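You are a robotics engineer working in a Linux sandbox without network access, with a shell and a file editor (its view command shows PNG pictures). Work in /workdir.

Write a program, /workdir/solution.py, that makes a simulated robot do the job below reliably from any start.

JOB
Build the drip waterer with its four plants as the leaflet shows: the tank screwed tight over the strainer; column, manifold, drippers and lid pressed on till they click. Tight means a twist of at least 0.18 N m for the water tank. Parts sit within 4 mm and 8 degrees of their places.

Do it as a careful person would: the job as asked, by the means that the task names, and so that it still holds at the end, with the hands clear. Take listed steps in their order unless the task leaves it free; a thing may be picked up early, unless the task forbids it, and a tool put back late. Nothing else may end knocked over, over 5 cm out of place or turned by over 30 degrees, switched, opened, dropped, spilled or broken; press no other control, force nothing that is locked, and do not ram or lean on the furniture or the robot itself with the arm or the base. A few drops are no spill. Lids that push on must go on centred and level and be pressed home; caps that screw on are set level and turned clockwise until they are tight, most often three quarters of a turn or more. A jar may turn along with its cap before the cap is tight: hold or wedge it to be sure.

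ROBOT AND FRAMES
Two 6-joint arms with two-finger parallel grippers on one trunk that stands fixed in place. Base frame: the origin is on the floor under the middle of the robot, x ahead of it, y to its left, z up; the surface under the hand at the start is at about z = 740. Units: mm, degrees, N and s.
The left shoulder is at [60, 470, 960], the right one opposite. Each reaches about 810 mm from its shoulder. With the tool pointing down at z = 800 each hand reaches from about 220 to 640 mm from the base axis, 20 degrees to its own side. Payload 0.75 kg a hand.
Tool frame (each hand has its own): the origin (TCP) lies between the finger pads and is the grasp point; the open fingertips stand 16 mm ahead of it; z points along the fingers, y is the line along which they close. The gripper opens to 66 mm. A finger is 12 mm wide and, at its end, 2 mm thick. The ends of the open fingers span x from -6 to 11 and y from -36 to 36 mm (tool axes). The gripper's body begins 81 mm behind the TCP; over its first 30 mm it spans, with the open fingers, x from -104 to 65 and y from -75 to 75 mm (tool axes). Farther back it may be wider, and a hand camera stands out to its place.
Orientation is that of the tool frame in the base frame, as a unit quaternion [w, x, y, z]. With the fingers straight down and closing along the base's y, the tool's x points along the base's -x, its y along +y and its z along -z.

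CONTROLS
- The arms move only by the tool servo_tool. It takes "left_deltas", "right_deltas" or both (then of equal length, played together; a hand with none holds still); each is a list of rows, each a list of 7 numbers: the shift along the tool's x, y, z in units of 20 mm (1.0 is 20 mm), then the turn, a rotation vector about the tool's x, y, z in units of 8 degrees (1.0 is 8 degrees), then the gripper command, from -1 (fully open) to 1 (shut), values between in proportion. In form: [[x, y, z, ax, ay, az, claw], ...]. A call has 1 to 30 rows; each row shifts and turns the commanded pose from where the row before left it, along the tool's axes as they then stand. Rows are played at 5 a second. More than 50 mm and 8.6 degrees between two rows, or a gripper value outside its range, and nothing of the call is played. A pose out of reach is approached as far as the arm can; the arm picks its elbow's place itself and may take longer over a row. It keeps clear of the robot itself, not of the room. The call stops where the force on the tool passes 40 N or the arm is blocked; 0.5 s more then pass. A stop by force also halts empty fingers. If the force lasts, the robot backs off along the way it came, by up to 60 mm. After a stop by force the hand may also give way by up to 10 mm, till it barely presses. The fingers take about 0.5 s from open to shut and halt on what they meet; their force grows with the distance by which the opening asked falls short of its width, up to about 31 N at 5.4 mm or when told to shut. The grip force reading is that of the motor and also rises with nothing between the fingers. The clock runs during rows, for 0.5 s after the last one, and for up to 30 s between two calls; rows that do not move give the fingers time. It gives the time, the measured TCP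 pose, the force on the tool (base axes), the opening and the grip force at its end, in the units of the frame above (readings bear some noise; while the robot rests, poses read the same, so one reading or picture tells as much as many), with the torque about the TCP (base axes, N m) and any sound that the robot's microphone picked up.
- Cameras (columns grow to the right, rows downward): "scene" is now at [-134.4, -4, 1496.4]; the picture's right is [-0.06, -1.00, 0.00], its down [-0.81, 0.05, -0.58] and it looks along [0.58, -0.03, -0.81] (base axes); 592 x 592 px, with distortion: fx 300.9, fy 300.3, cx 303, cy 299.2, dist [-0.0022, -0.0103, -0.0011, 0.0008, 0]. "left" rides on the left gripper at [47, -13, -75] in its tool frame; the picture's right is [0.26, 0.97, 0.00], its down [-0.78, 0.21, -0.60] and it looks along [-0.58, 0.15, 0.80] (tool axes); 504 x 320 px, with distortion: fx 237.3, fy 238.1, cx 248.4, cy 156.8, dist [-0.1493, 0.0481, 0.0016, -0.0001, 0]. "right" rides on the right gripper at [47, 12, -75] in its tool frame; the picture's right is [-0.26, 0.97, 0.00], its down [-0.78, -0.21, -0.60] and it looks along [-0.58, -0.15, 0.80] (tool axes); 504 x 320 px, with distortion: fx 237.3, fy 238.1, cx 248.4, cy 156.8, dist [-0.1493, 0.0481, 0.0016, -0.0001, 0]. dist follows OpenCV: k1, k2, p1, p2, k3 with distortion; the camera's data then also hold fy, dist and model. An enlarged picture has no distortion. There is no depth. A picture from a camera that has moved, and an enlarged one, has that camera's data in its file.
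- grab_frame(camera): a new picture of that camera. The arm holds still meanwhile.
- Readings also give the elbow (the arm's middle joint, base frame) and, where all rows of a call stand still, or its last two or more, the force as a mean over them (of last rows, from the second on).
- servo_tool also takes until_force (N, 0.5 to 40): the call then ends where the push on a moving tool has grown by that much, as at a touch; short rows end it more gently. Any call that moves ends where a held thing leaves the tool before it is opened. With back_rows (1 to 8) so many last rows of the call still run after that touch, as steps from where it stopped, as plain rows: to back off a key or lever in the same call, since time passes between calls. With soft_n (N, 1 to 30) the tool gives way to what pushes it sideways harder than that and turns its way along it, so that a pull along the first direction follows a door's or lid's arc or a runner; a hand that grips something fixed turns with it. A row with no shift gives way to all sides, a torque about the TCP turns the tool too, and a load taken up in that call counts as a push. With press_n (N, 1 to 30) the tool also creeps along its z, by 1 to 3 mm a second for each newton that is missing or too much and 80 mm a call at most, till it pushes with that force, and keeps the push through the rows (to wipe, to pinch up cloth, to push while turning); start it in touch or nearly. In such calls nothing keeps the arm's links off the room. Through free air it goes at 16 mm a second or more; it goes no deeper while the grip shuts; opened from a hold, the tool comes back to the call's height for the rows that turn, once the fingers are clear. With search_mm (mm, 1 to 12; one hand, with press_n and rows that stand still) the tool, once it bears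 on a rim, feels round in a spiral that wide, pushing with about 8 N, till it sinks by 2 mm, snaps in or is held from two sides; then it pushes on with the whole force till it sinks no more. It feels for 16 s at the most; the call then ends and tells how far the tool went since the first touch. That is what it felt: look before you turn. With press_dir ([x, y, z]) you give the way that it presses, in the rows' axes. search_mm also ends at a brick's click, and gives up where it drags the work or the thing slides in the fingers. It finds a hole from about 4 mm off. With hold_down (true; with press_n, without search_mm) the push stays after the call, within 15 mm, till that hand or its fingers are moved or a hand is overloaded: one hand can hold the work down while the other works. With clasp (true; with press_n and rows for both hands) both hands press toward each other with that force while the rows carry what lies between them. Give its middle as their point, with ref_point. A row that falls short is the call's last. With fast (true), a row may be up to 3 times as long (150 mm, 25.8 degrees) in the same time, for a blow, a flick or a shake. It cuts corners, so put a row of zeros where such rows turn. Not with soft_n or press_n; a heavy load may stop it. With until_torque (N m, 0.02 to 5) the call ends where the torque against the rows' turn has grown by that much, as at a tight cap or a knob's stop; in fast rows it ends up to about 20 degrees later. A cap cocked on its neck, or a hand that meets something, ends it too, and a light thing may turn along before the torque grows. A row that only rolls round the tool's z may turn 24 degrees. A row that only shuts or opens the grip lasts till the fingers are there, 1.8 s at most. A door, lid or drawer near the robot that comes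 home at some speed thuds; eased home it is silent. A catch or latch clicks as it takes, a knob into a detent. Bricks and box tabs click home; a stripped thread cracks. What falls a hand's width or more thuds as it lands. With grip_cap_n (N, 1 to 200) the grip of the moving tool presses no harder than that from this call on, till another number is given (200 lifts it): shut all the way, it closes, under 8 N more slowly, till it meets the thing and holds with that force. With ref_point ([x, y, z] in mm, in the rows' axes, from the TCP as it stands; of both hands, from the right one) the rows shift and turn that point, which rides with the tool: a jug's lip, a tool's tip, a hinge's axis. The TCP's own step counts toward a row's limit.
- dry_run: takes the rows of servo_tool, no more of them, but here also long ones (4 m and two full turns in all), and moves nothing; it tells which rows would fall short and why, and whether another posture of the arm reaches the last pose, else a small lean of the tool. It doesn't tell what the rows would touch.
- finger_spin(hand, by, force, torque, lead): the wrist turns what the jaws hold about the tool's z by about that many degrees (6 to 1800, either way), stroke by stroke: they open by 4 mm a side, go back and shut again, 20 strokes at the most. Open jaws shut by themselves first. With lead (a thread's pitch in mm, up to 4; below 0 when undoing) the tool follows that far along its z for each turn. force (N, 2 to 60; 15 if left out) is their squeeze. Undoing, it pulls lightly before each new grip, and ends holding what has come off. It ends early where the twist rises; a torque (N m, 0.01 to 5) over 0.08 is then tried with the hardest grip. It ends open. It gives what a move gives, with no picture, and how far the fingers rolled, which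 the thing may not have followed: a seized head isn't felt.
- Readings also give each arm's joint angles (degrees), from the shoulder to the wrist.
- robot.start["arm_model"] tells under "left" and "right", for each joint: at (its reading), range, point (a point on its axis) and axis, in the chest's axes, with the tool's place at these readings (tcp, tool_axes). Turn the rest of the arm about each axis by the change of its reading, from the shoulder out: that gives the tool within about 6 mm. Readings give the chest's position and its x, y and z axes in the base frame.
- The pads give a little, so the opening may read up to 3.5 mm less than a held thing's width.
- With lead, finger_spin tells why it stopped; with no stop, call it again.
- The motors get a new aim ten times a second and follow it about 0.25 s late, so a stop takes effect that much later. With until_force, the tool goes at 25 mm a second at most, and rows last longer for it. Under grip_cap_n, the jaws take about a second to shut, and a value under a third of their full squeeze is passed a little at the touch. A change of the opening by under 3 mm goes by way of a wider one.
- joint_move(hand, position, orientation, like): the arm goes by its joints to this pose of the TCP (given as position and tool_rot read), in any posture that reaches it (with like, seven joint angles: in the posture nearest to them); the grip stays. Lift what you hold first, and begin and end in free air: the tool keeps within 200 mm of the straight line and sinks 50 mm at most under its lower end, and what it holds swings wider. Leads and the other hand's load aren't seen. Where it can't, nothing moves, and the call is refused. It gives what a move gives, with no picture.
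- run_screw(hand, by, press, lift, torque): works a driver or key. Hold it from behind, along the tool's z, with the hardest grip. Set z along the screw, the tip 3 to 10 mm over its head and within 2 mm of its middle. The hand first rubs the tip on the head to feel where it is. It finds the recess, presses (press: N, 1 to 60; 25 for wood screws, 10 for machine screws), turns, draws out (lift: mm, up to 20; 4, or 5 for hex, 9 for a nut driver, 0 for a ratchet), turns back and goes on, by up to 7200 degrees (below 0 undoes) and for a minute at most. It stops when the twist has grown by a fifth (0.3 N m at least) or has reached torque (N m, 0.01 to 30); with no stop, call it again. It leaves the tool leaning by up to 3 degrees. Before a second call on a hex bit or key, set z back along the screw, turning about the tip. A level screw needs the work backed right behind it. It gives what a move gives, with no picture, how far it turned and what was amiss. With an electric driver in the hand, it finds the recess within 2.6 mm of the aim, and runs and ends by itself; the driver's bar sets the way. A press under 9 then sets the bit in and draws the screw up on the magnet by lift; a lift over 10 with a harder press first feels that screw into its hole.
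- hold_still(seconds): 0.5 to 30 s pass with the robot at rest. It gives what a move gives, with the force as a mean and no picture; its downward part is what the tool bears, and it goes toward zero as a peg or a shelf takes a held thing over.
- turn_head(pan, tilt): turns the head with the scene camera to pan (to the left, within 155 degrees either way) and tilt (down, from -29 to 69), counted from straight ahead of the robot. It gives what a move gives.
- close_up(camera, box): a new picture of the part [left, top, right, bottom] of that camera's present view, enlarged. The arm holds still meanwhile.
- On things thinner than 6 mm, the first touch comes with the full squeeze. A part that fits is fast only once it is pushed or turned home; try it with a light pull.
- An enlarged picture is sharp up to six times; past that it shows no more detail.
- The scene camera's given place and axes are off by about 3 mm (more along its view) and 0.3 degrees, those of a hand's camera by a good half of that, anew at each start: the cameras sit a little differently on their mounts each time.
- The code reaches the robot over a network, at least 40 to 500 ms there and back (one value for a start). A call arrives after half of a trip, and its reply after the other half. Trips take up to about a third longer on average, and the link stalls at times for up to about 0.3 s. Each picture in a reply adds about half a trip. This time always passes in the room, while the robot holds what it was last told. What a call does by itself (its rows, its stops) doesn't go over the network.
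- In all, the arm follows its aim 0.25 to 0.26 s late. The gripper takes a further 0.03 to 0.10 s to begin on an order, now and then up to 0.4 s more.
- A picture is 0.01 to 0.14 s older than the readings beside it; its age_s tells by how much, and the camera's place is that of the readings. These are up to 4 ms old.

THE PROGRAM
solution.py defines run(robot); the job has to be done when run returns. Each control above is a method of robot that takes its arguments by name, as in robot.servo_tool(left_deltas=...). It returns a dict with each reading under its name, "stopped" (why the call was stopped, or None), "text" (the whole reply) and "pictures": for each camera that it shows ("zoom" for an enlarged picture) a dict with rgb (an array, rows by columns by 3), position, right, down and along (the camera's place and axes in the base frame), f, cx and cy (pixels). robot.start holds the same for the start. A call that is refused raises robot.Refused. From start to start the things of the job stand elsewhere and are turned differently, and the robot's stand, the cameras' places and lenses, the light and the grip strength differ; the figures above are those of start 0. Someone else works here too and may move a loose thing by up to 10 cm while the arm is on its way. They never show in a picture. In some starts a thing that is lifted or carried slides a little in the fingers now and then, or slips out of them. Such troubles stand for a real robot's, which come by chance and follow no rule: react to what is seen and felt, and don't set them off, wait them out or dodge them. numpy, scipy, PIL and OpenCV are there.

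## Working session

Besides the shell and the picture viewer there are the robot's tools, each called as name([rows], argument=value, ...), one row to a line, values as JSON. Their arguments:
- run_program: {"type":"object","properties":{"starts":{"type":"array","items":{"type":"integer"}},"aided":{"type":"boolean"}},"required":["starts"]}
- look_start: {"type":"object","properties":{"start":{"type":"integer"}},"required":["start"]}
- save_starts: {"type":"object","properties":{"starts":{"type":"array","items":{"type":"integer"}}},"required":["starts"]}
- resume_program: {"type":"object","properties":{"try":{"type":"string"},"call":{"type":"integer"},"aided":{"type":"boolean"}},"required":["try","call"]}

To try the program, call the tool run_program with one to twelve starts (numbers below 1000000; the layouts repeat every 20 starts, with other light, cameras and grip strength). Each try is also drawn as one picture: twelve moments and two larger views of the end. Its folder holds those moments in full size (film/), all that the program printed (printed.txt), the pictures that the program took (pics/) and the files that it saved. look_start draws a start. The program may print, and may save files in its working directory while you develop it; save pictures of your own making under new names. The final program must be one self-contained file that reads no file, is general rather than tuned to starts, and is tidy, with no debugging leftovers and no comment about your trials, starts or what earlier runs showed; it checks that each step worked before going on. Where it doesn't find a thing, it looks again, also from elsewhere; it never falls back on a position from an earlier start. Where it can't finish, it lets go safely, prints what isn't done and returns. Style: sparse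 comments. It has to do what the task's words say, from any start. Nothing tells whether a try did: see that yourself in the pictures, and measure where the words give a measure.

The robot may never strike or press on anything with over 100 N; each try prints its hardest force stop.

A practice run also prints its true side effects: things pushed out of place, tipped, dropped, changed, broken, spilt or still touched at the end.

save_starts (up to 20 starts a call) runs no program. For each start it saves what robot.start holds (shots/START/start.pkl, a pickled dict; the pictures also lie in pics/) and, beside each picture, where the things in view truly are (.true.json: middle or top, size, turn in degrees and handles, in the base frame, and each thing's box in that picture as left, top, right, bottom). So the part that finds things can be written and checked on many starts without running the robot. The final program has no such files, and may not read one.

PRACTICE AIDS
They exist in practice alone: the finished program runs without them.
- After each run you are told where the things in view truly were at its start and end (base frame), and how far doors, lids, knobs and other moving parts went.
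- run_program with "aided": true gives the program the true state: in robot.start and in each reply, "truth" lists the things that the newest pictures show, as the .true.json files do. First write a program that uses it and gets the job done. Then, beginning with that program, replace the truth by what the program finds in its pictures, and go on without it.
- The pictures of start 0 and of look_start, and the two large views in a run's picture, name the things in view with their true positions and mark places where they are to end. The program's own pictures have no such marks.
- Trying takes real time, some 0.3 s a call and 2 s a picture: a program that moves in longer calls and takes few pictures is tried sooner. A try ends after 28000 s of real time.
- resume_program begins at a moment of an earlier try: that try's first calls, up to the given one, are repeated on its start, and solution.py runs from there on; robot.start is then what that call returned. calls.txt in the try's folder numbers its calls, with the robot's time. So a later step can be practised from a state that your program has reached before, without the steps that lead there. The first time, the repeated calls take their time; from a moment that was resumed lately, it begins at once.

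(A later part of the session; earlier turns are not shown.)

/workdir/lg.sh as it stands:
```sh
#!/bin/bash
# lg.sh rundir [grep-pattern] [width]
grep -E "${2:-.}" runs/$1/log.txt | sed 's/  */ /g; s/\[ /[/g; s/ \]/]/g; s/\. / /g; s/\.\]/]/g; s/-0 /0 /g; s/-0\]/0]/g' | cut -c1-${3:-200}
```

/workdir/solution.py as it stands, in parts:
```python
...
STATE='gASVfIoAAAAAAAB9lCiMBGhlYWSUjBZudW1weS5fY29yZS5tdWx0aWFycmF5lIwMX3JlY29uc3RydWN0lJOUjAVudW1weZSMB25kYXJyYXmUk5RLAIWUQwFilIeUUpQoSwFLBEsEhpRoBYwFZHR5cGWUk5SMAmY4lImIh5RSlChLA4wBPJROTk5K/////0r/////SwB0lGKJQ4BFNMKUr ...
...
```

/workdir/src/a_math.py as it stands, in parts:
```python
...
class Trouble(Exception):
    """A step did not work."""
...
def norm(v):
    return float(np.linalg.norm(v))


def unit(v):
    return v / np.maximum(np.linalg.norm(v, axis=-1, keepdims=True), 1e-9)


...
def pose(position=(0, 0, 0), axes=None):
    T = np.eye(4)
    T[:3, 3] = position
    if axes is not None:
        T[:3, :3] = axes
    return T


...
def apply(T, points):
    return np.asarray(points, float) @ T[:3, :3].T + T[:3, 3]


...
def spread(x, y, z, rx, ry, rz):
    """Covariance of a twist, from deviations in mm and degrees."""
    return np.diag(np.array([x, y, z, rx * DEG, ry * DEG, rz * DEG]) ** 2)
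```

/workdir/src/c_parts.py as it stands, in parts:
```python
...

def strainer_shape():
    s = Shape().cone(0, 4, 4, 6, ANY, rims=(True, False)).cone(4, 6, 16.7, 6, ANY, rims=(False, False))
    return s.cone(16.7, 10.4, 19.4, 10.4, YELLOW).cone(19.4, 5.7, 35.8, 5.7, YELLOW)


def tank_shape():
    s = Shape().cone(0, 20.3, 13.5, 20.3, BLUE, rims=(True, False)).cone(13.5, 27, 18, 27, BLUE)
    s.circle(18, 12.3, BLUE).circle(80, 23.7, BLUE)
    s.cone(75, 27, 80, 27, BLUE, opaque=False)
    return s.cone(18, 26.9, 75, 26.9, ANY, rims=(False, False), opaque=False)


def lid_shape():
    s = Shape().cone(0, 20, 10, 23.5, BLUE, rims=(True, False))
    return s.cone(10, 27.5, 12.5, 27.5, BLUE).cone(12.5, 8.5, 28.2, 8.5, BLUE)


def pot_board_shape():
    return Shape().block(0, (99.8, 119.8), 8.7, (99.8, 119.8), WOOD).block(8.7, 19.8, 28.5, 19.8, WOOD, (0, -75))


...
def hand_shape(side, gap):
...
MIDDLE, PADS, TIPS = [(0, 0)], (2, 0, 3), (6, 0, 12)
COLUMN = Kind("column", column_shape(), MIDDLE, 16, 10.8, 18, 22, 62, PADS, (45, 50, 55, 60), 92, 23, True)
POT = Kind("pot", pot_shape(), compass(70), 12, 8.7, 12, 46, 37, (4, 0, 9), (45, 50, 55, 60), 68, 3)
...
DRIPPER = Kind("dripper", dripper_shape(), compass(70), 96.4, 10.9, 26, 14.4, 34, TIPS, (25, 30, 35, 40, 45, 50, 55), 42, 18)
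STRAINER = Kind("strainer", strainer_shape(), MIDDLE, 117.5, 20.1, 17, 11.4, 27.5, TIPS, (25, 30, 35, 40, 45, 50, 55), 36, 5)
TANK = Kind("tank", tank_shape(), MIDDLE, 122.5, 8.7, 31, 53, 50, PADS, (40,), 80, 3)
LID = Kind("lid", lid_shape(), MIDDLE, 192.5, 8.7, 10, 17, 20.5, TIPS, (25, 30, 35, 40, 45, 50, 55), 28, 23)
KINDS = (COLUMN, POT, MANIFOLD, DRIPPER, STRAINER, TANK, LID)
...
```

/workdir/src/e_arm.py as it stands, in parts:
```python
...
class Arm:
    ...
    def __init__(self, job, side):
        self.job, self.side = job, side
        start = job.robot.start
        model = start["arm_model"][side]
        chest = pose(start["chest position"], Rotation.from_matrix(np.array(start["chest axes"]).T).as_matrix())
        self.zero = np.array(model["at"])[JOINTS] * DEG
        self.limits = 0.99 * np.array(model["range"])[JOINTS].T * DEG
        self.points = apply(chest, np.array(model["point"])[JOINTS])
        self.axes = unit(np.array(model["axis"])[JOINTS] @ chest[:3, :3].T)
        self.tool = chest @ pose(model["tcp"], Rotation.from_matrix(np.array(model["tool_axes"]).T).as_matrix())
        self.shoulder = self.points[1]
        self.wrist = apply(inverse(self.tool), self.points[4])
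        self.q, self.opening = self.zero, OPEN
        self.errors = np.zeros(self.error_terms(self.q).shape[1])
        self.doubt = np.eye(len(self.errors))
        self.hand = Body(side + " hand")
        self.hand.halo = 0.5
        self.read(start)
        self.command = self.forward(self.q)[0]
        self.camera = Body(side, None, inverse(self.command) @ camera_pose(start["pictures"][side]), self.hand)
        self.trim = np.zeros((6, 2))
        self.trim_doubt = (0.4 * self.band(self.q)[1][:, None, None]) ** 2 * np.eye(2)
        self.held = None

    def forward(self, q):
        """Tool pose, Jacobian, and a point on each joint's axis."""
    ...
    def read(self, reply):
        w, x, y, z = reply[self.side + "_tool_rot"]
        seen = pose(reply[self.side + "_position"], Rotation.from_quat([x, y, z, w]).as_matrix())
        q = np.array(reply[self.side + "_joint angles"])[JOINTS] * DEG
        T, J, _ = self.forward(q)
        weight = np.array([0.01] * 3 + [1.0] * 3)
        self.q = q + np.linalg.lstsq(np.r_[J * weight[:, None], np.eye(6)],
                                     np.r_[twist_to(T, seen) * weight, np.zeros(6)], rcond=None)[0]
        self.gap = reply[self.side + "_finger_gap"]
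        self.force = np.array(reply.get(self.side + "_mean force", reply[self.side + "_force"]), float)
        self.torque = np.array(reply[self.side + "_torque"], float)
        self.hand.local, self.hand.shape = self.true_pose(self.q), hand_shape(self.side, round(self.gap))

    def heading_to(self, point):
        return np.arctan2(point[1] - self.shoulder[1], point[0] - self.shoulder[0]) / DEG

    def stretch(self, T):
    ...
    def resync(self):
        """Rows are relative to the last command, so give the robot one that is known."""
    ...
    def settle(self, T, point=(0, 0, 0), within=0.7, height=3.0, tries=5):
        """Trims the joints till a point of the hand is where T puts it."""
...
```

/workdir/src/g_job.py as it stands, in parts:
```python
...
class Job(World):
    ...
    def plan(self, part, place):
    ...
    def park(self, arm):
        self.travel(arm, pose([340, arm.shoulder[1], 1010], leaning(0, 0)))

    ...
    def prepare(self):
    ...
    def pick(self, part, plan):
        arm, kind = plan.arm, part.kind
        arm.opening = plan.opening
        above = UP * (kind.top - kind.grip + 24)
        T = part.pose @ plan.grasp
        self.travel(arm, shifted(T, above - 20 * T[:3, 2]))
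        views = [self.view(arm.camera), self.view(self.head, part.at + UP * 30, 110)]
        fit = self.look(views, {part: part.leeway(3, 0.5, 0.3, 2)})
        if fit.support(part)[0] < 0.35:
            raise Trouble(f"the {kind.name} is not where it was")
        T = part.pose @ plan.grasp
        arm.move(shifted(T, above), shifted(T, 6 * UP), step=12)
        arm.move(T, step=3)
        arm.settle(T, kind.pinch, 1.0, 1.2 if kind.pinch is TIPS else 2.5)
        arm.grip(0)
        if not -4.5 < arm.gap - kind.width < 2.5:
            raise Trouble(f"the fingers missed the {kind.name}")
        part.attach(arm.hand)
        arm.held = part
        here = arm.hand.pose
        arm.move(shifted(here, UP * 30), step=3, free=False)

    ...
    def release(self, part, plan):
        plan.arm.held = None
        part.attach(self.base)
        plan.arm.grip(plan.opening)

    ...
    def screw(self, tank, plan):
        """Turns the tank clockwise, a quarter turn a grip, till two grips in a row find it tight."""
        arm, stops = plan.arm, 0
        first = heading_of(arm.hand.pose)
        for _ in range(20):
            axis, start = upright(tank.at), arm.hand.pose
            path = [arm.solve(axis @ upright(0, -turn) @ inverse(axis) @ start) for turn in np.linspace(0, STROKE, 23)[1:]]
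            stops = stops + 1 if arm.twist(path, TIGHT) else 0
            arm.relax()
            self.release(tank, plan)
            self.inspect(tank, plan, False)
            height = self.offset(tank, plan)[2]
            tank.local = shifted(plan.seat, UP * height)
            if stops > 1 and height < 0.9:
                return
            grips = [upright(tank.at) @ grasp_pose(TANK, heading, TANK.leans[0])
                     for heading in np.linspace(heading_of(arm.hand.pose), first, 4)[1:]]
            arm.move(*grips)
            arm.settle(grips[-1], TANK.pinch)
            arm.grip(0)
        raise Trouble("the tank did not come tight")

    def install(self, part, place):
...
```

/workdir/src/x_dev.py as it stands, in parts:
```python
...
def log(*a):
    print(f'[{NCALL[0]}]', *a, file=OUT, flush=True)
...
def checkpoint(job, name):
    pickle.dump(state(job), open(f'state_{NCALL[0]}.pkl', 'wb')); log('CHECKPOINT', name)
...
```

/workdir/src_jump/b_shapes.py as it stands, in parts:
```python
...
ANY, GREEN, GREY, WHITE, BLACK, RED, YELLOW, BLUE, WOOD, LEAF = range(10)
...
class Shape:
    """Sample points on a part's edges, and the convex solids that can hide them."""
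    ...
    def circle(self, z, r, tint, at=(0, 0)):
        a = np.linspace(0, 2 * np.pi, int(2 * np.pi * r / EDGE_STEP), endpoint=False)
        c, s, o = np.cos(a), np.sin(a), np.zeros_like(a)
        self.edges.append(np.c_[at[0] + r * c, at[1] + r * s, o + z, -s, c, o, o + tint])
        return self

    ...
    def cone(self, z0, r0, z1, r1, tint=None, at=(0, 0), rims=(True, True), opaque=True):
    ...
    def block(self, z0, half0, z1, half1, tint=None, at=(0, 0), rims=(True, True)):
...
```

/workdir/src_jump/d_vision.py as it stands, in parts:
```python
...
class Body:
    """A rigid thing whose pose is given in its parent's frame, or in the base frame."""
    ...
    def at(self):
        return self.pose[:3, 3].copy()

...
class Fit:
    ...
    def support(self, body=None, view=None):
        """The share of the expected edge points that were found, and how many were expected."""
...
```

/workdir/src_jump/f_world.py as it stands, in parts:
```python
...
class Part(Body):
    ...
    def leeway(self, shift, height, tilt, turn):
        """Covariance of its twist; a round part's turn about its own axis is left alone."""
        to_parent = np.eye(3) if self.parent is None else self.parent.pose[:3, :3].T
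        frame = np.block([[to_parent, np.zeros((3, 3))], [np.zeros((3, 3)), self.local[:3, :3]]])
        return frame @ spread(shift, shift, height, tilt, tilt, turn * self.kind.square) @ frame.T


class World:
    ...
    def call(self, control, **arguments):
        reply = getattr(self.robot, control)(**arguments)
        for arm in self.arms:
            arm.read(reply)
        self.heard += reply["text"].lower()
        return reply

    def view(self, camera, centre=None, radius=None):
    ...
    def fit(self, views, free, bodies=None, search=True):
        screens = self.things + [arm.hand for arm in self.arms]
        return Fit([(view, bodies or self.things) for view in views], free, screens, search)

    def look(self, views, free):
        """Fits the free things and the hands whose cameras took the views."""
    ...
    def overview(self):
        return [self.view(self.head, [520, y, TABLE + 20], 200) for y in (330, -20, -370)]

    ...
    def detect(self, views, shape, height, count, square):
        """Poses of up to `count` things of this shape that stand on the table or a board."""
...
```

```bash
cd /workdir && python - <<'E'
s=open('src/c_parts.py').read()
a=s.index('def strainer_shape'); b=s.index('def pot_board_shape')
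s=s[:a]+'''def strainer_shape():
    s = Shape().cone(0, 4.8, 3.6, 6.4, ANY, rims=(True, False)).cone(3.6, 6.4, 16.3, 6.4, ANY, rims=(False, False))
    return s.cone(16.3, 10.4, 19.3, 10.4, YELLOW).cone(19.3, 5.9, 35.7, 5.9, YELLOW)


def tank_shape():
    s = Shape().cone(0, 20.3, 13.4, 20.3, BLUE, rims=(True, False)).cone(13.4, 27, 17.9, 27, BLUE)
    s.circle(17.9, 12.3, BLUE).circle(80, 23.7, BLUE)
    s.cone(74.7, 26.9, 80, 26.9, BLUE, opaque=False)
    return s.cone(17.9, 26.9, 74.7, 26.9, ANY, rims=(False, False), opaque=False)


def lid_shape():
    s = Shape().cone(0, 19.5, 5, 23.5, BLUE, rims=(True, False)).cone(5, 23.5, 8.7, 23.5, BLUE, rims=(False, False))
    return s.cone(8.7, 27.4, 12.8, 27.4, BLUE).cone(12.8, 8.7, 28.2, 8.7, BLUE)


'''+s[b:]
s=s.replace('MIDDLE, 192.5, 8.7, 10, 17, 20.5','MIDDLE, 194.1, 8.7, 9, 17, 21').replace('MIDDLE, 117.5, 20.1','MIDDLE, 117.7, 20.4')
open('src/c_parts.py','w').write(s)

s=open('src/e_arm.py').read()
s=s.replace('''        self.hand.halo = 0.5
''','''        self.hand.halo = 0.5
        self.links = [Body("link", Shape().block(-30, 38, 330, 38)) for _ in range(2)]
''')
s=s.replace('''hand_shape(self.side, round(self.gap))
''','''hand_shape(self.side, round(self.gap))
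        for link, a, b in zip(self.links, joints[[1, 2]], joints[[2, 4]]):
            along, across = unit(b - a), J[3:, 1]
            link.local = pose(a, np.c_[np.cross(across, along), across, along])
''')
s=s.replace('''        T, J, _ = self.forward(q)
        weight = np.array([0.01]''','''        T, J, joints = self.forward(q)
        weight = np.array([0.01]''')
open('src/e_arm.py','w').write(s)

s=open('src/f_world.py').read()
s=s.replace('screens = self.things + [arm.hand for arm in self.arms]','screens = self.things + [body for arm in self.arms for body in [arm.hand] + arm.links]')
open('src/f_world.py','w').write(s)

s=open('src/g_job.py').read()
s=s.replace('''            self.release(tank, plan)
''','''            self.release(tank, plan)
            if stops:
                arm.resync()
''')
s=s.replace('''        arm.settle(T, kind.pinch, 1.0, 1.2 if kind.pinch is TIPS else 2.5)
''','''        fit = self.look([self.view(arm.camera)], {part: part.leeway(1.5, 0.3, 0.3, 1)})
        if fit.support(part)[0] < 0.35:
            raise Trouble(f"the {kind.name} is not where it was")
        arm.settle(part.pose @ plan.grasp, kind.pinch, 1.0, 1.2 if kind.pinch is TIPS else 2.5)
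''')
open('src/g_job.py','w').write(s)
E
cat > m2.py <<'E'
def truths(job):
    log('TRUTH', [(t['name'].split()[-1], t['centre']) for t in job.robot.truth or []])
def main(job):
    global KEEP
    KEEP = True
    if not STATE: job.prepare()
    for kind in KINDS:
      sh = job.arms[kind not in (POT, COLUMN)].shoulder
      for place in sorted(kind.places, key=lambda p: -norm(apply(job.base.pose, [*p, 0]) - sh)):
        if any(p.kind is kind and p.place == place for p in job.parts): continue
        job.call('hold_still', seconds=.5); checkpoint(job, kind.name)
        part = min([p for p in job.parts if p.kind is kind and p.place is None], key=lambda p: norm(p.at - sh))
        try: job.install(part, place)
        except Trouble as e:
            log('TROUBLE', e, [a.gap for a in job.arms]); print('TROUBLE', e)
            job.call('hold_still', seconds=.5); checkpoint(job, 'trouble')
            if 'not where' not in str(e):
                job.fit(job.overview() + [job.view(a.camera) for a in job.arms], {job.base: spread(1, 1, 0, 0, 0, 1)}); truths(job); return
            for a in job.arms: job.park(a)
            rest = [p for p in job.parts if p.kind is kind and p.place is None]
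            Ts = [T for T in job.detect(job.overview(), kind.shape, kind.stored, 4, kind.square) if norm(T[:2,3] - job.base.at[:2]) > 110]
            log([T[:3,3] for T in Ts]); truths(job)
            for p, T in zip(rest, Ts): p.local = T
            job.install(part, place)
    for a in job.arms: job.park(a)
    print('done')
E
python build.py m2.py
```

```text
(no output)
```

run_program(starts=[2,3,4,5,6,7])

```text
start 2: the program ran to its end; ended at 1096 s after 635 calls; force stops 0; side effects: none; picture: runs/019_start2/film.png
truly, at the start (base frame, mm): potted jade plant middle [475.0, 350.0, 783.0], turned -90.0 degrees; potted jade plant middle [475.0, 270.0, 783.0], turned -90.0 degrees; potted jade plant middle [575.0, 350.0, 783.0], turned -90.0 degrees; potted jade plant middle [575.0, 270.0, 783.0], turned -90.0 degrees; yellow strainer middle [380.0, -435.0, 778.0], turned -97.0 degrees; square column middle [525.0, 195.0, 797.0], turned -90.0 degrees; cross manifold middle [541.0, -394.0, 768.0], turned -97.0 degrees; red dripper middle [404.0, -236.0, 772.0], turned -97.0 degrees; red dripper middle [398.0, -286.0, 772.0], turned -97.0 degrees; red dripper middle [392.0, -335.0, 772.0], turned -97.0 degrees; red dripper middle [386.0, -385.0, 772.0], turned -97.0 degrees; water tank middle [613.0, -262.0, 789.0], turned -97.0 degrees; tank lid middle [494.0, -247.0, 763.0], turned -97.0 degrees; waterer base middle [525.0, -15.0, 757.0], turned -90.0 degrees; waterer parts board middle [501.0, -349.0, 758.0], turned -97.0 degrees; waterer pot board middle [525.0, 270.0, 754.0], turned -90.0 degrees
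truly, at the end (base frame, mm): potted jade plant middle [524.0, -85.0, 786.0], turned -34.0 degrees; potted jade plant middle [596.0, -15.0, 786.0], turned -90.0 degrees; potted jade plant middle [456.0, -15.0, 786.0], turned -55.0 degrees; potted jade plant middle [526.0, 55.0, 786.0], turned -110.0 degrees; yellow strainer middle [524.0, -15.0, 875.0], turned -114.0 degrees; square column middle [525.0, -15.0, 802.0], turned 180.0 degrees; cross manifold middle [525.0, -15.0, 855.0], turned -2.0 degrees; red dripper middle [455.0, -12.0, 857.0], turned -158.0 degrees; red dripper middle [523.0, -85.0, 857.0], turned -118.0 degrees; red dripper middle [527.0, 55.0, 857.0], turned -18.0 degrees; water tank middle [525.0, -15.0, 902.0], turned -59.0 degrees; tank lid middle [525.0, -15.0, 948.0], turned -129.0 degrees; waterer parts board middle [501.0, -349.0, 758.0], turned -97.0 degrees; waterer pot board middle [525.0, 270.0, 754.0], turned -90.0 degrees
done

start 3: the program ran to its end; ended at 1382 s after 657 calls; force stops 0; side effects: none; picture: runs/019_start3/film.png
truly, at the start (base frame, mm): potted jade plant middle [461.0, 346.0, 783.0], turned -87.0 degrees; potted jade plant middle [465.0, 266.0, 783.0], turned -87.0 degrees; potted jade plant middle [561.0, 351.0, 783.0], turned -87.0 degrees; potted jade plant middle [565.0, 271.0, 783.0], turned -87.0 degrees; yellow strainer middle [426.0, -454.0, 778.0], turned -87.0 degrees; square column middle [519.0, 194.0, 797.0], turned -87.0 degrees; cross manifold middle [578.0, -388.0, 768.0], turned -87.0 degrees; red dripper middle [417.0, -255.0, 772.0], turned -87.0 degrees; red dripper middle [420.0, -305.0, 772.0], turned -87.0 degrees; red dripper middle [422.0, -354.0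, 772.0], turned -87.0 degrees; red dripper middle [424.0, -404.0, 772.0], turned -87.0 degrees; water tank middle [627.0, -245.0, 789.0], turned -87.0 degrees; tank lid middle [507.0, -251.0, 763.0], turned -87.0 degrees; waterer parts board middle [532.0, -350.0, 758.0], turned -87.0 degrees; waterer base middle [525.0, -15.0, 757.0], turned -90.0 degrees; waterer pot board middle [515.0, 269.0, 754.0], turned -87.0 degrees
truly, at the end (base frame, mm): potted jade plant middle [524.0, -84.0, 786.0], turned -28.0 degrees; potted jade plant middle [595.0, -15.0, 786.0], turned -78.0 degrees; potted jade plant middle [456.0, -15.0, 786.0], turned -57.0 degrees; potted jade plant middle [526.0, 53.0, 786.0], turned -172.0 degrees; yellow strainer middle [524.0, -15.0, 875.0], turned -102.0 degrees; square column middle [525.0, -15.0, 802.0], turned -179.0 degrees; cross manifold middle [525.0, -15.0, 855.0], turned 0.0 degrees; red dripper middle [455.0, -15.0, 857.0], turned -137.0 degrees; red dripper middle [525.0, -85.0, 857.0], turned -108.0 degrees; red dripper middle [525.0, 55.0, 857.0], turned -97.0 degrees; water tank middle [525.0, -15.0, 902.0], turned -39.0 degrees; tank lid middle [525.0, -15.0, 949.0], turned -27.0 degrees; waterer parts board middle [532.0, -350.0, 758.0], turned -88.0 degrees; waterer pot board middle [515.0, 269.0, 754.0], turned -87.0 degrees
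done

start 4: the program ran to its end; ended at 211 s after 123 calls; force stops 0; side effects: none; picture: runs/019_start4/film.png
truly, at the start (base frame, mm): potted jade plant middle [467.0, 352.0, 783.0], turned -89.0 degrees; potted jade plant middle [468.0, 272.0, 783.0], turned -89.0 degrees; potted jade plant middle [567.0, 353.0, 783.0], turned -89.0 degrees; potted jade plant middle [568.0, 273.0, 783.0], turned -89.0 degrees; yellow strainer middle [403.0, -422.0, 778.0], turned -90.0 degrees; square column middle [519.0, 197.0, 797.0], turned -89.0 degrees; cross manifold middle [558.0, -362.0, 768.0], turned -90.0 degrees; red dripper middle [403.0, -222.0, 772.0], turned -90.0 degrees; red dripper middle [403.0, -272.0, 772.0], turned -90.0 degrees; red dripper middle [403.0, -322.0, 772.0], turned -90.0 degrees; red dripper middle [403.0, -372.0, 772.0], turned -90.0 degrees; water tank middle [613.0, -222.0, 789.0], turned -90.0 degrees; tank lid middle [493.0, -222.0, 763.0], turned -90.0 degrees; waterer parts board middle [513.0, -322.0, 758.0], turned -90.0 degrees; waterer pot board middle [518.0, 272.0, 754.0], turned -89.0 degrees; waterer base middle [525.0, -15.0, 757.0], turned -90.0 degrees
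truly, at the end (base frame, mm): potted jade plant middle [526.0, -86.0, 786.0], turned -29.0 degrees; potted jade plant middle [473.0, 271.0, 783.0], turned -94.0 degrees; potted jade plant middle [567.0, 353.0, 783.0], turned -89.0 degrees; potted jade plant middle [568.0, 273.0, 783.0], turned -89.0 degrees; yellow strainer middle [403.0, -422.0, 778.0], turned -90.0 degrees; square column middle [525.0, -15.0, 802.0], turned -180.0 degrees; cross manifold middle [558.0, -362.0, 768.0], turned -90.0 degrees; red dripper middle [403.0, -222.0, 772.0], turned -90.0 degrees; red dripper middle [403.0, -272.0, 772.0], turned -90.0 degrees; red dripper middle [403.0, -322.0, 772.0], turned -90.0 degrees; red dripper middle [403.0, -372.0, 772.0], turned -90.0 degrees; water tank middle [613.0, -222.0, 789.0], turned -90.0 degrees; tank lid middle [493.0, -222.0, 763.0], turned -90.0 degrees; waterer base middle [525.0, -15.0, 757.0], turned -90.0 degrees; waterer pot board middle [518.0, 272.0, 754.0], turned -89.0 degrees; waterer parts board middle [513.0, -322.0, 758.0], turned -90.0 degrees
TROUBLE the left arm was stopped on its way

start 5: the program ran to its end; ended at 1158 s after 588 calls; force stops 0; side effects: none; picture: runs/019_start5/film.png
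truly, at the start (base frame, mm): potted jade plant middle [467.0, 344.0, 783.0], turned -88.0 degrees; potted jade plant middle [470.0, 264.0, 783.0], turned -88.0 degrees; potted jade plant middle [567.0, 348.0, 783.0], turned -88.0 degrees; potted jade plant middle [570.0, 268.0, 783.0], turned -88.0 degrees; yellow strainer middle [421.0, -454.0, 778.0], turned -84.0 degrees; square column middle [523.0, 191.0, 797.0], turned -88.0 degrees; cross manifold middle [569.0, -378.0, 768.0], turned -84.0 degrees; red dripper middle [399.0, -255.0, 772.0], turned -84.0 degrees; red dripper middle [405.0, -305.0, 772.0], turned -84.0 degrees; red dripper middle [410.0, -355.0, 772.0], turned -84.0 degrees; red dripper middle [416.0, -404.0, 772.0], turned -84.0 degrees; water tank middle [608.0, -233.0, 789.0], turned -84.0 degrees; tank lid middle [489.0, -246.0, 763.0], turned -84.0 degrees; waterer base middle [525.0, -15.0, 757.0], turned -90.0 degrees; waterer parts board middle [520.0, -343.0, 758.0], turned -84.0 degrees
truly, at the end (base frame, mm): potted jade plant middle [526.0, -86.0, 786.0], turned -17.0 degrees; potted jade plant middle [595.0, -15.0, 786.0], turned -177.0 degrees; potted jade plant middle [456.0, -16.0, 786.0], turned -118.0 degrees; potted jade plant middle [525.0, 55.0, 786.0], turned -168.0 degrees; yellow strainer middle [525.0, -15.0, 876.0], turned -95.0 degrees; square column middle [525.0, -15.0, 802.0], turned -178.0 degrees; cross manifold middle [525.0, -15.0, 855.0], turned 2.0 degrees; red dripper middle [455.0, -17.0, 857.0], turned -157.0 degrees; red dripper middle [528.0, -85.0, 857.0], turned -111.0 degrees; red dripper middle [522.0, 55.0, 857.0], turned -9.0 degrees; water tank middle [525.0, -15.0, 902.0], turned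 8.0 degrees; tank lid middle [525.0, -15.0, 948.0], turned -21.0 degrees; waterer parts board middle [521.0, -343.0, 758.0], turned -84.0 degrees; waterer pot board middle [520.0, 266.0, 754.0], turned -88.0 degrees
done

start 6: the program ran to its end; ended at 847 s after 530 calls; force stops 1, the hardest at 40 N; side effects: drip tank is still touched; picture: runs/019_start6/film.png
truly, at the start (base frame, mm): potted jade plant middle [437.0, 353.0, 783.0], turned -92.0 degrees; potted jade plant middle [434.0, 274.0, 783.0], turned -92.0 degrees; potted jade plant middle [537.0, 350.0, 783.0], turned -92.0 degrees; potted jade plant middle [534.0, 270.0, 783.0], turned -92.0 degrees; yellow strainer middle [421.0, -420.0, 778.0], turned -89.0 degrees; square column middle [482.0, 197.0, 797.0], turned -92.0 degrees; cross manifold middle [576.0, -358.0, 768.0], turned -89.0 degrees; red dripper middle [419.0, -220.0, 772.0], turned -89.0 degrees; red dripper middle [419.0, -270.0, 772.0], turned -89.0 degrees; red dripper middle [420.0, -320.0, 772.0], turned -89.0 degrees; red dripper middle [421.0, -370.0, 772.0], turned -89.0 degrees; water tank middle [629.0, -217.0, 789.0], turned -89.0 degrees; tank lid middle [509.0, -218.0, 763.0], turned -89.0 degrees; waterer base middle [525.0, -15.0, 757.0], turned -90.0 degrees; waterer pot board middle [484.0, 272.0, 754.0], turned -92.0 degrees; waterer parts board middle [530.0, -318.0, 758.0], turned -89.0 degrees
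truly, at the end (base frame, mm): potted jade plant middle [525.0, -84.0, 786.0], turned -32.0 degrees; potted jade plant middle [594.0, -15.0, 786.0], turned -82.0 degrees; potted jade plant middle [454.0, -15.0, 786.0], turned -62.0 degrees; potted jade plant middle [525.0, 55.0, 786.0], turned -102.0 degrees; yellow strainer middle [525.0, -14.0, 875.0], turned -103.0 degrees; square column middle [525.0, -15.0, 802.0], turned -179.0 degrees; cross manifold middle [525.0, -15.0, 855.0], turned -91.0 degrees; red dripper middle [455.0, -13.0, 858.0], turned -150.0 degrees; red dripper middle [523.0, -85.0, 858.0], turned -111.0 degrees; red dripper middle [595.0, -16.0, 858.0], turned -150.0 degrees; water tank middle [524.0, -16.0, 938.0], turned -41.0 degrees; tank lid middle [510.0, -219.0, 763.0], turned -89.0 degrees; waterer base middle [525.0, -15.0, 757.0], turned -90.0 degrees; waterer pot board middle [484.0, 272.0, 754.0], turned -92.0 degrees; waterer leaflet middle [841.0, 58.0, 873.0], turned -87.0 degrees; waterer parts board middle [531.0, -318.0, 758.0], turned -89.0 degrees
TROUBLE the right arm was stopped on its way

start 7: the program ran to its end; ended at 385 s after 233 calls; force stops 0; side effects: none; picture: runs/019_start7/film.png
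truly, at the start (base frame, mm): potted jade plant middle [480.0, 346.0, 783.0], turned -91.0 degrees; potted jade plant middle [478.0, 266.0, 783.0], turned -91.0 degrees; potted jade plant middle [580.0, 344.0, 783.0], turned -91.0 degrees; potted jade plant middle [578.0, 264.0, 783.0], turned -91.0 degrees; yellow strainer middle [387.0, -404.0, 778.0], turned -101.0 degrees; square column middle [526.0, 190.0, 797.0], turned -91.0 degrees; cross manifold middle [551.0, -374.0, 768.0], turned -101.0 degrees; red dripper middle [425.0, -207.0, 772.0], turned -101.0 degrees; red dripper middle [416.0, -256.0, 772.0], turned -101.0 degrees; red dripper middle [406.0, -305.0, 772.0], turned -101.0 degrees; red dripper middle [397.0, -354.0, 772.0], turned -101.0 degrees; water tank middle [632.0, -247.0, 789.0], turned -101.0 degrees; tank lid middle [514.0, -224.0, 763.0], turned -101.0 degrees; waterer parts board middle [514.0, -326.0, 758.0], turned -101.0 degrees; waterer base middle [525.0, -15.0, 757.0], turned -90.0 degrees; waterer pot board middle [528.0, 265.0, 754.0], turned -91.0 degrees
truly, at the end (base frame, mm): potted jade plant middle [525.0, -87.0, 786.0], turned -42.0 degrees; potted jade plant middle [596.0, -16.0, 786.0], turned -81.0 degrees; potted jade plant middle [456.0, -15.0, 786.0], turned -122.0 degrees; potted jade plant middle [526.0, 55.0, 786.0], turned -102.0 degrees; yellow strainer middle [387.0, -404.0, 778.0], turned -101.0 degrees; square column middle [525.0, -15.0, 802.0], turned -179.0 degrees; cross manifold middle [550.0, -374.0, 768.0], turned -106.0 degrees; red dripper middle [425.0, -207.0, 772.0], turned -101.0 degrees; red dripper middle [416.0, -256.0, 772.0], turned -101.0 degrees; red dripper middle [406.0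, -305.0, 772.0], turned -101.0 degrees; red dripper middle [397.0, -354.0, 772.0], turned -101.0 degrees; water tank middle [632.0, -247.0, 789.0], turned -101.0 degrees; tank lid middle [514.0, -224.0, 763.0], turned -101.0 degrees; waterer parts board middle [514.0, -326.0, 758.0], turned -101.0 degrees; waterer base middle [525.0, -15.0, 757.0], turned -90.0 degrees; waterer pot board middle [528.0, 265.0, 754.0], turned -91.0 degrees
TROUBLE the right arm was stopped on its way
```

```bash
cd /workdir; for s in 2 3 5; do ./lg.sh 019_start$s 'TROUBLE|END|!!' 150 | grep -v snap; done; for s in 4 6 7; do echo == $s; ./lg.sh 019_start$s . 260 | grep -B9 -A1 TROUBLE | tail -24; done
```

```text
[581] !! servo_tool 1013.9 ['stopped in row 3 (right hand): the torque grew by the amount asked; the commanded pose is now the measured one']
[582] !! servo_tool 1014.9 ['heard: pop']
[590] !! servo_tool 1024.9 ['stopped in row 4 (right hand): the torque grew by the amount asked; the commanded pose is now the measured one']
[635] END wall 1633 cpu 124
[590] !! servo_tool 1254.0 ['stopped in row 10 (right hand): the torque grew by the amount asked; the commanded pose is now the measured one']
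[603] !! servo_tool 1276.0 ['stopped in row 3 (right hand): the torque grew by the amount asked; the commanded pose is now the measured one']
[604] !! servo_tool 1277.4 ['heard: pop']
[657] END wall 1925 cpu 123
[531] !! servo_tool 1059.5 ['heard: pop', 'stopped in row 5 (right hand): the torque grew by the amount asked; the commanded pose is now the measured 
[541] !! servo_tool 1073.8 ['stopped in row 4 (right hand): the torque grew by the amount asked; the commanded pose is now the measured one']
[588] END wall 1704 cpu 121
== 4
[110] mv l 9 [463 269.9 798] err [-1.2 1.1 -1.6][0.2 0.2 -0.2] q [49 38 113 -83 57 145] F [-6 8 2] gap 60.1
[111] mv l 3 [463.5 269.2 793.7] err [-0.7 0.3 0.1][0.1 0 0] q [49 39 113 -83 57 145] F [-2 6 1] gap 60.1
[112] FIT19 0.2s left:0.81 | pot[0.4 -0.7 0.2][0 0.3 0](0.79/198) left hand[0.5 -1.1 0.3][0.2 -0.1 0.2]
[114] mv l 13 [465 267.5 823.7] err [0.7 -0.3 -0.5][0 -0.1 0.1] q [49 34 114 -81 58 141] F [4 -2 -5] gap 44.5
[114] PICK pot [-126.7 286.3 26.4][0.1 0.2 100.3] inhand [0.1 0 0.4][0.1 0.4 0.1] t 203.1
[115] mv r 9 [470.8 -90.9 858.9] err [-0.9 1 -1.2][-0.2 0 0.3] q [44 29 94 -6 24 9] F [-5 -4 -2] gap 65.9
[116] !! servo_tool 208.3 ['stopped in row 8 (left hand): the held thing left the tool; the commanded pose is now the measured one']
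[117] jump 209.1 [0.01 1.32 0 0.31 0.54 -0.07 -0.17] [48 18 0 111 -72 57 121]
[117] mv l 33 [472.9 256.7 919.8] err [-122 266.3 94.6][1.1 2.8 97] q [48 19 111 -72 57 120] F [-1 1 -3] gap 0.0
[117] TROUBLE the left arm was stopped on its way [0.0, 65.9]
[118] CHECKPOINT trouble
== 6
[518] INSPECT tank [0.7 -0.5 35.2][0.1 -0.7 1.8] inhand [0.3 -0.7 0.2][0.5 0.4 0.4] t 837.8
[519] mv r 1 [521 -21.3 946.8] err [-1 -0.6 -4.6][-0.4 0.3 0.3] q [35 51 40 34 69 -66] F [-17 -12 -8] gap 51.8
[520] mv r 1 [522.2 -20.4 953.5] err [0.4 0.4 2.5][0 -0.1 0.1] q [35 51 39 34 69 -66] F [-18 -12 -7] gap 51.8
[522] FIT73 0.7s right:0.61 left:0.71 | tank[0 0 -0.1][0 0 0](0.59/417,0.80/317) base[0 0 0][0 0 0](0.00/0,0.59/99) left hand[-0.1 0.2 -0.2][0 -0.1 -0.1] right hand[0 -0.3 0.3][0 0 -0.1]
[522] INSPECT tank [0.5 0 37.4][-0.2 -0.2 0.4] inhand [0.3 -0.7 0.1][0.5 0.4 0.4] t 841.6
[522] ALIGN tank [0.5 0 37.4][-0.2 -0.2 0.4] inhand [0.3 -0.7 0.1][0.5 0.4 0.4] t 841.6
[523] !! servo_tool 844.3 ['stops so far: 1, the hardest at 40 N', 'stopped in row 4 (right hand): the force on the tool passed its limit at 40 N (the readings are from after the stop); the commanded pose is now the measured one']
[524] jump 845.2 [-0.04 1.1 0 0.9 -0.43 -0.24 -0.07] [35 49 0 39 34 69 -65]
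[524] !! joint_move 845.2 ['stops so far: 1, the hardest at 40 N']
[524] TROUBLE the right arm was stopped on its way [66.0, 51.6]
[525] !! hold_still 846.3 ['stops so far: 1, the hardest at 40 N']
== 7
[218] PLAN manifold right ['[545 -378 795] head 39 lean 45 str 376 cost 0.4', '[522 -20 882] head 50 lean 45 str 509 cost 0.2'] 2.9s wall 522
[219] mv r 21 [533.8 -388.2 836] err [-0.4 -1 -1.5][-0.2 0.1 -0.2] q [-2 24 115 86 29 -111] F [7 -1 0] gap 44.0
[221] FIT34 0.6s right:0.66 scene:0.75 | manifold[-0.3 -0.1 0][0.1 0 0](0.68/270,0.75/782) right hand[0.5 -2.8 3.7][-0.1 -0.3 -0.2]
[222] mv r 6 [543.6 -378.4 798] err [-1.3 0.1 -3.5][-0.1 0.6 0.1] q [0 32 113 95 28 -120] F [-10 -2 2] gap 44.0
[223] mv r 2 [545 -377.8 795.3] err [0.1 0.7 -0.2][0 -0.1 0.2] q [0 33 113 98 28 -123] F [5 -2 0] gap 44.0
[224] FIT35 0.3s right:0.55 | manifold[0.3 0.4 0][-0.2 0 0](0.66/439) right hand[-0.1 0 -0.6][0 0.1 -0.1]
[226] !! servo_tool 382.3 ['stopped in row 15 (right hand): the held thing left the tool; the commanded pose is now the measured one']
[227] jump 383.1 [-0.04 1.32 0 0.05 -0.16 0.06 -0.07] [0 26 0 113 88 28 -112]
[227] mv r 13 [544 -377.3 825] err [-0.7 0.4 0.9][0 0.1 0] q [0 28 113 88 28 -112] F [4 0 -3] gap 0.0
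[227] TROUBLE the right arm was stopped on its way [60.4, 0.0]
[228] CHECKPOINT trouble
```

```bash
cd /workdir && for s in 2 3 5; do echo == $s; ./lg.sh 019_start$s '!!' 60 | tail -5 | tr '\n' ';'; echo; ./lg.sh 019_start$s . 200 | grep -v FIT | grep -B5 -A5 pop | cut -c1-150; done; ./lg.sh 019_start5 'INSPECT tank' 80 | tr '\n' ';' | sed 's/INSPECT tank//g; s/inhand//g'
```

```text
== 2
[403] !! servo_tool 664.7 ['heard: snap'];[581] !! servo_tool 1013.9 ['stopped in row 3 (right hand): ;[582] !! servo_tool 1014.9 ['heard: pop'];[590] !! servo_tool 1024.9 ['stopped in row 4 (right hand): ;[627] !! servo_tool 1079.2 ['heard: snap'];
[576] INSPECT tank [-0.3 0.2 0.7][0 0.3 0] inhand t 1001.9
[577] mv r 19 [524.3 -16.5 920.1] err [0 0.1 3.3][0 0.1 0] q [35 48 51 39 58 -62] F [-14 -9 -1] gap 65.7
[578] mv r 1 [523.8 -17.4 917] err [-0.4 -0.8 -0.2][-0.1 -0.2 0.2] q [35 48 51 39 58 -62] F [-9 -6 0] gap 65.7
[579] mv r 1 [524 -16.9 914.7] err [-0.3 -0.2 -2.3][-0.2 0.1 -0.2] q [35 48 51 39 58 -62] F [1 2 0] gap 65.7
[581] !! servo_tool 1013.9 ['stopped in row 3 (right hand): the torque grew by the amount asked; the commanded pose is now the measured one']
[582] !! servo_tool 1014.9 ['heard: pop']
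[584] jump 1017.3 [-0.1 1.12 0 0.99 -0.06 -0.09 -0.37] [36 43 0 57 38 50 -56]
[586] INSPECT tank [0 -0.3 0.5][-0.4 0.1 0] inhand t 1017.3
[587] mv r 3 [525.3 -15.2 914.8] err [1 1.8 -1.8][0.1 0 -0.1] q [35 49 50 39 58 -62] F [14 10 3] gap 65.9
[588] mv r 1 [524.4 -16.3 913.6] err [-0.1 0.5 -2.8][-0.2 0.3 -0.1] q [35 48 51 39 58 -62] F [9 7 -1] gap 65.9
[590] !! servo_tool 1024.9 ['stopped in row 4 (right hand): the torque grew by the amount asked; the commanded pose is now the measured one']
== 3
[398] !! servo_tool 814.7 ['heard: snap'];[590] !! servo_tool 1254.0 ['stopped in row 10 (right hand):;[603] !! servo_tool 1276.0 ['stopped in row 3 (right hand): ;[604] !! servo_tool 1277.4 ['heard: pop'];[649] !! servo_tool 1361.2 ['heard: snap'];
[598] mv r 1 [525.8 -14 922.3] err [0 -0.3 5][0.2 -0.2 -0.2] q [37 51 45 30 63 -66] F [-15 -11 -5] gap 66.0
[599] mv r 1 [527 -14.2 914.9] err [1.3 -0.5 -2.2][-0.2 0 -0.4] q [37 52 45 29 62 -65] F [5 4 0] gap 66.0
[600] mv r 1 [525.6 -15.2 914.8] err [-0.3 -1.3 -1.7][-0.2 0.3 0] q [37 52 45 29 63 -65] F [-13 -9 -5] gap 66.0
[601] mv r 1 [526 -14.5 916.8] err [0.3 -0.5 0.4][-0.1 0 -0.1] q [38 52 45 29 63 -65] F [6 5 -1] gap 66.0
[603] !! servo_tool 1276.0 ['stopped in row 3 (right hand): the torque grew by the amount asked; the commanded pose is now the measured one']
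[604] !! servo_tool 1277.4 ['heard: pop']
[606] jump 1280.2 [-0.04 1.86 0 0.01 -0.09 0.34 -0.23] [39 44 0 54 27 53 -57]
[608] INSPECT tank [0 -0.2 0.5][-0.2 0.5 0] inhand t 1280.2
[609] mv r 9 [523.8 -15.5 973.1] err [-0.5 -1.4 -0.5][-0.2 0.1 -0.3] q [39 44 47 23 61 -52] F [-3 -1 -4] gap 66.0
[612] INSPECT tank [0.5 0.1 0.7][-0.1 0.3 0] inhand t 1285.6
[613] CHECKPOINT lid
== 5
[340] !! servo_tool 636.3 ['heard: snap'];[373] !! servo_tool 696.2 ['heard: snap'];[531] !! servo_tool 1059.5 ['heard: pop', 'stopped in row 5 ;[541] !! servo_tool 1073.8 ['stopped in row 4 (right hand): ;[580] !! servo_tool 1138.4 ['heard: snap'];
[515] mv r 19 [521.3 -10.5 917.8] err [0.3 -0.2 -0.8][0 -0.1 -0.1] q [35 52 44 35 65 -65] F [16 10 3] gap 66.0
[521] INSPECT tank [0.3 -0.2 1.1][0.1 0.2 0] inhand t 1027.5
[522] mv r 19 [520.5 -10.2 919.5] err [-0.2 0.1 2.3][0.2 -0.2 0] q [35 51 44 36 65 -66] F [-20 -14 -3] gap 66.0
[528] INSPECT tank [-0.6 0.3 0.9][0.2 0.4 0] inhand t 1048.9
[529] mv r 19 [520.2 -10.5 919] err [-0.7 -0.1 2][0.1 -0.2 0.4] q [35 51 44 36 65 -66] F [6 3 3] gap 66.0
[531] !! servo_tool 1059.5 ['heard: pop', 'stopped in row 5 (right hand): the torque grew by the amount asked; the commanded pose is now the measured 
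[534] jump 1063.6 [-0.12 1.42 0 0.62 -0.26 0.13 -0.22] [37 43 0 55 33 52 -56]
[536] INSPECT tank [0 -0.2 0.3][0.2 0 0] inhand t 1063.6
[537] mv r 3 [520.9 -9.1 919.9] err [0.2 1.8 3.5][0.1 -0.2 0.1] q [35 52 43 35 65 -65] F [-16 -12 -2] gap 66.0
[538] mv r 1 [519.7 -10 913.1] err [-1 0.7 -3.7][-0.3 0.5 -0.1] q [35 52 43 35 66 -65] F [-4 -2 -1] gap 66.0
[539] mv r 1 [520.1 -10.8 916.2] err [-0.4 0 0.1][-0.2 0.1 -0.1] q [35 52 43 35 66 -65] F [-12 -7 -6] gap 66.0
[429]  [-1 -0.3 54][0.4 0 0.1]  [1.1 -0.2 0.1][-0.2 0.5 0.5] t;[432]  [0.2 -0.4 36.1][0.2 0.1 0]  [1.1 -0.2 0][-0.2 0.4 0.4] ;[445]  [-0.3 0.3 9.2][0.1 -0.1 -90]  t 826.5;[453]  [-0.3 0.3 8.4][0 -0.1 0]  t 845.3;[461]  [-0.4 0.3 7.6][0.1 0.3 0]  t 866.4;[469]  [-0.5 0.3 6.9][0.1 0.3 0]  t 887.1;[478]  [-0.5 0.3 6.1][0.1 0.4 0]  t 909.7;[486]  [-0.6 0.4 5.4][0.1 0.4 0]  t 930.2;[493]  [-0.6 0.4 4.7][0.2 0.4 0]  t 950.4;[500]  [-0.6 0.3 3.9][0.1 0.4 0]  t 970.4;[507]  [-0.6 0.4 3.2][0.2 0.4 0]  t 987.3;[514]  [-0.6 0.3 2.5][0.1 0.3 0]  t 1007.0;[521]  [0.3 -0.2 1.1][0.1 0.2 0]  t 1027.5;[528]  [-0.6 0.3 0.9][0.2 0.4 0]  t 1048.9;[536]  [0 -0.2 0.3][0.2 0 0]  t 1063.6;[546]  [0.1 -0.1 0.4][0 0.2 0]  t 1077.7;[550]  [-0.1 -0.1 0.3][0.2 -0.1 0]  t 1082.3;
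```

```bash
cd /workdir && for s in 2 3 4 5 6 7; do echo "== $s"; ./lg.sh 019_start$s 'ALIGN' 130 | sed 's/.*ALIGN \([a-z]*\).*inhand/\1/; s/ t .*//' | tr '\n' ';'; echo; done; ./lg.sh 019_start6 . 170 | tail -22 | head -8
```

```text
== 2
column [1.7 0.4 0.5][1.2 0.8 0.6];pot [1.7 0.5 0][0.5 0.6 0.2];pot [0.7 0.4 -1.4][0.7 0.4 0.4];pot [-1.3 0.2 0.1][0.2 -2.1 -0.5];pot [0.5 0.2 -1.7][0.5 0.9 -0.1];manifold [1.5 -0.1 -0.8][0.1 0 0];dripper [0.8 -0.1 2][-0.6 -0.2 -0.2];dripper [0.4 -0.4 0.4][0.5 1 -0.2];dripper [1.2 -0.2 -0.3][0.4 1.4 -0.6];dripper [-0.5 -0.1 -0.7][0.2 0.5 0.2];strainer [0.7 0.3 -1.9][-1.5 0.8 0.7];tank [0.4 -0.4 -0.1][-0.3 0 -0.1];lid [0 -0.4 -0.7][0.2 0.3 -0.5];
== 3
column [-0.1 0.3 0.7][1.3 0 0.6];pot [0.6 0.5 -0.3][0.3 0.2 0];pot [-0.5 0.4 -1.6][-0.1 -0.3 0.1];pot [1.9 0.1 0.3][0.4 0.6 -0.7];pot [5.5 0.2 7][0.3 -2.8 -0.3];manifold [-0.1 -0.3 -0.6][0.3 0.3 0];dripper [0.2 -0.3 -0.2][0.4 0.4 -0.2];dripper [-1.5 -0.3 0.1][0.5 0.2 0.6];dripper [0.9 -0.1 0.8][0.2 1 -0.2];dripper [0.9 -0.5 0][0.8 -0.2 -0.8];strainer [-0.2 0 -2.1][-0.8 -0.3 1.1];tank [0.6 -0.4 0][0 0 0.2];lid [-0.4 -0.6 0.8][0.1 -0.5 -0.7];
== 4
column [0.5 0.5 -0.8][0.6 0.1 0.4];pot [-0.1 0.8 -1.7][-0.1 0.2 0.1];
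== 5
column [-0.6 -0.5 -0.7][0.7 -0.2 -0.6];pot [-0.3 0.7 -0.4][0.2 0 0.2];pot [0.9 0.5 -0.6][0 0.6 0.4];pot [-0.5 0.2 -0.4][0.3 -0.3 -0.2];pot [-0.8 0.3 -1.4][-0.1 -0.1 -0.5];manifold [0.5 -0.4 -0.1][0.2 0.1 0];dripper [0.9 -0.4 -1.3][0.2 -0.1 0.3];dripper [0.5 -0.5 0.7][0.7 1.1 -0.4];dripper [0.9 -0.3 -1][0.4 1.8 -0.4];dripper [0 -0.4 -1][-0.1 -0.5 -0.1];strainer [1.1 -0.2 -2.2][-0.4 0.1 0.7];tank [1.1 -0.2 0][-0.2 0.4 0.4];lid [0 -0.3 -0.5][-0.2 0.2 0.1];
== 6
column [-1 0.2 -0.1][1.8 0.1 0.9];pot [0.6 0.5 -0.1][-0.1 0.2 -0.3];pot [3 -0.2 2.6][0.5 -1.3 -1];pot [-1.3 0.2 -1.8][-0.1 0.1 -0.4];pot [1.3 0.4 0.4][-0.1 0 -0.1];manifold [0.1 -0.3 -0.3][0.4 0 0.1];dripper [0.9 0 -1.5][0 0.2 0.2];dripper [-0.3 -0.1 0.9][-0.1 1.4 0.2];dripper [3.6 -0.1 -2.3][0.4 4.1 0.2];dripper [1.3 0 0.6][-0.2 0.9 0.9];strainer [1.8 0.1 -0.6][-0.6 1.1 1.2];tank [0.3 -0.7 0.1][0.5 0.4 0.4];
== 7
column [2.8 0.4 0.4][1.1 0.5 0.7];pot [0.4 0.6 0.2][-0.1 0.2 0];pot [1.3 0.1 -1.1][-0.1 0.3 -0.4];pot [1.7 -0.2 -0.3][0.3 0 -0.9];pot [-0.4 0.2 -0.4][0.3 -0.5 0];
[511] INSPECT tank [-1.4 -2.8 58.8][0.4 -0.6 0] inhand [0.3 -0.7 0.2][0.4 0.4 0.4] t 827.4
[512] mv r 8 [519.9 -21.8 952.1] err [-3 -1 0.8][0 0.1 0.2] q [35 51 40 34 70 -67] F [-8 -6 -2] gap 51.8
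[513] mv r 1 [519.9 -22.1 949.2] err [-2.5 -1 -2.9][-0.3 0.3 0.2] q [35 51 40 34 69 -67] F [9 6 2] gap 51.8
[514] mv r 1 [520.5 -22.3 948.7] err [-1.8 -1.1 -2.5][-0.3 0 0.3] q [35 51 40 34 69 -68] F [13 10 4] gap 51.8
[515] mv r 1 [520.9 -21.7 950] err [-1.1 -0.5 -1.1][-0.2 0.3 0.1] q [35 51 40 34 69 -68] F [-25 -18 -6] gap 51.8
[516] mv r 1 [522.5 -21.1 951.7] err [0.3 0 1.6][-0.1 -0.1 0] q [35 51 39 34 70 -68] F [-16 -11 -2] gap 51.8
[518] FIT72 0.6s right:0.60 left:0.71 | tank[0 0 0][0 0 0](0.60/417,0.81/317) base[-0.9 0.1 0][0 0 -1.3](0.00/0,0.58/99) left hand[-0.3 0.5 -0.2][0 -0.1 -0.2] right hand[
[518] INSPECT tank [0.7 -0.5 35.2][0.1 -0.7 1.8] inhand [0.3 -0.7 0.2][0.5 0.4 0.4] t 837.8
```

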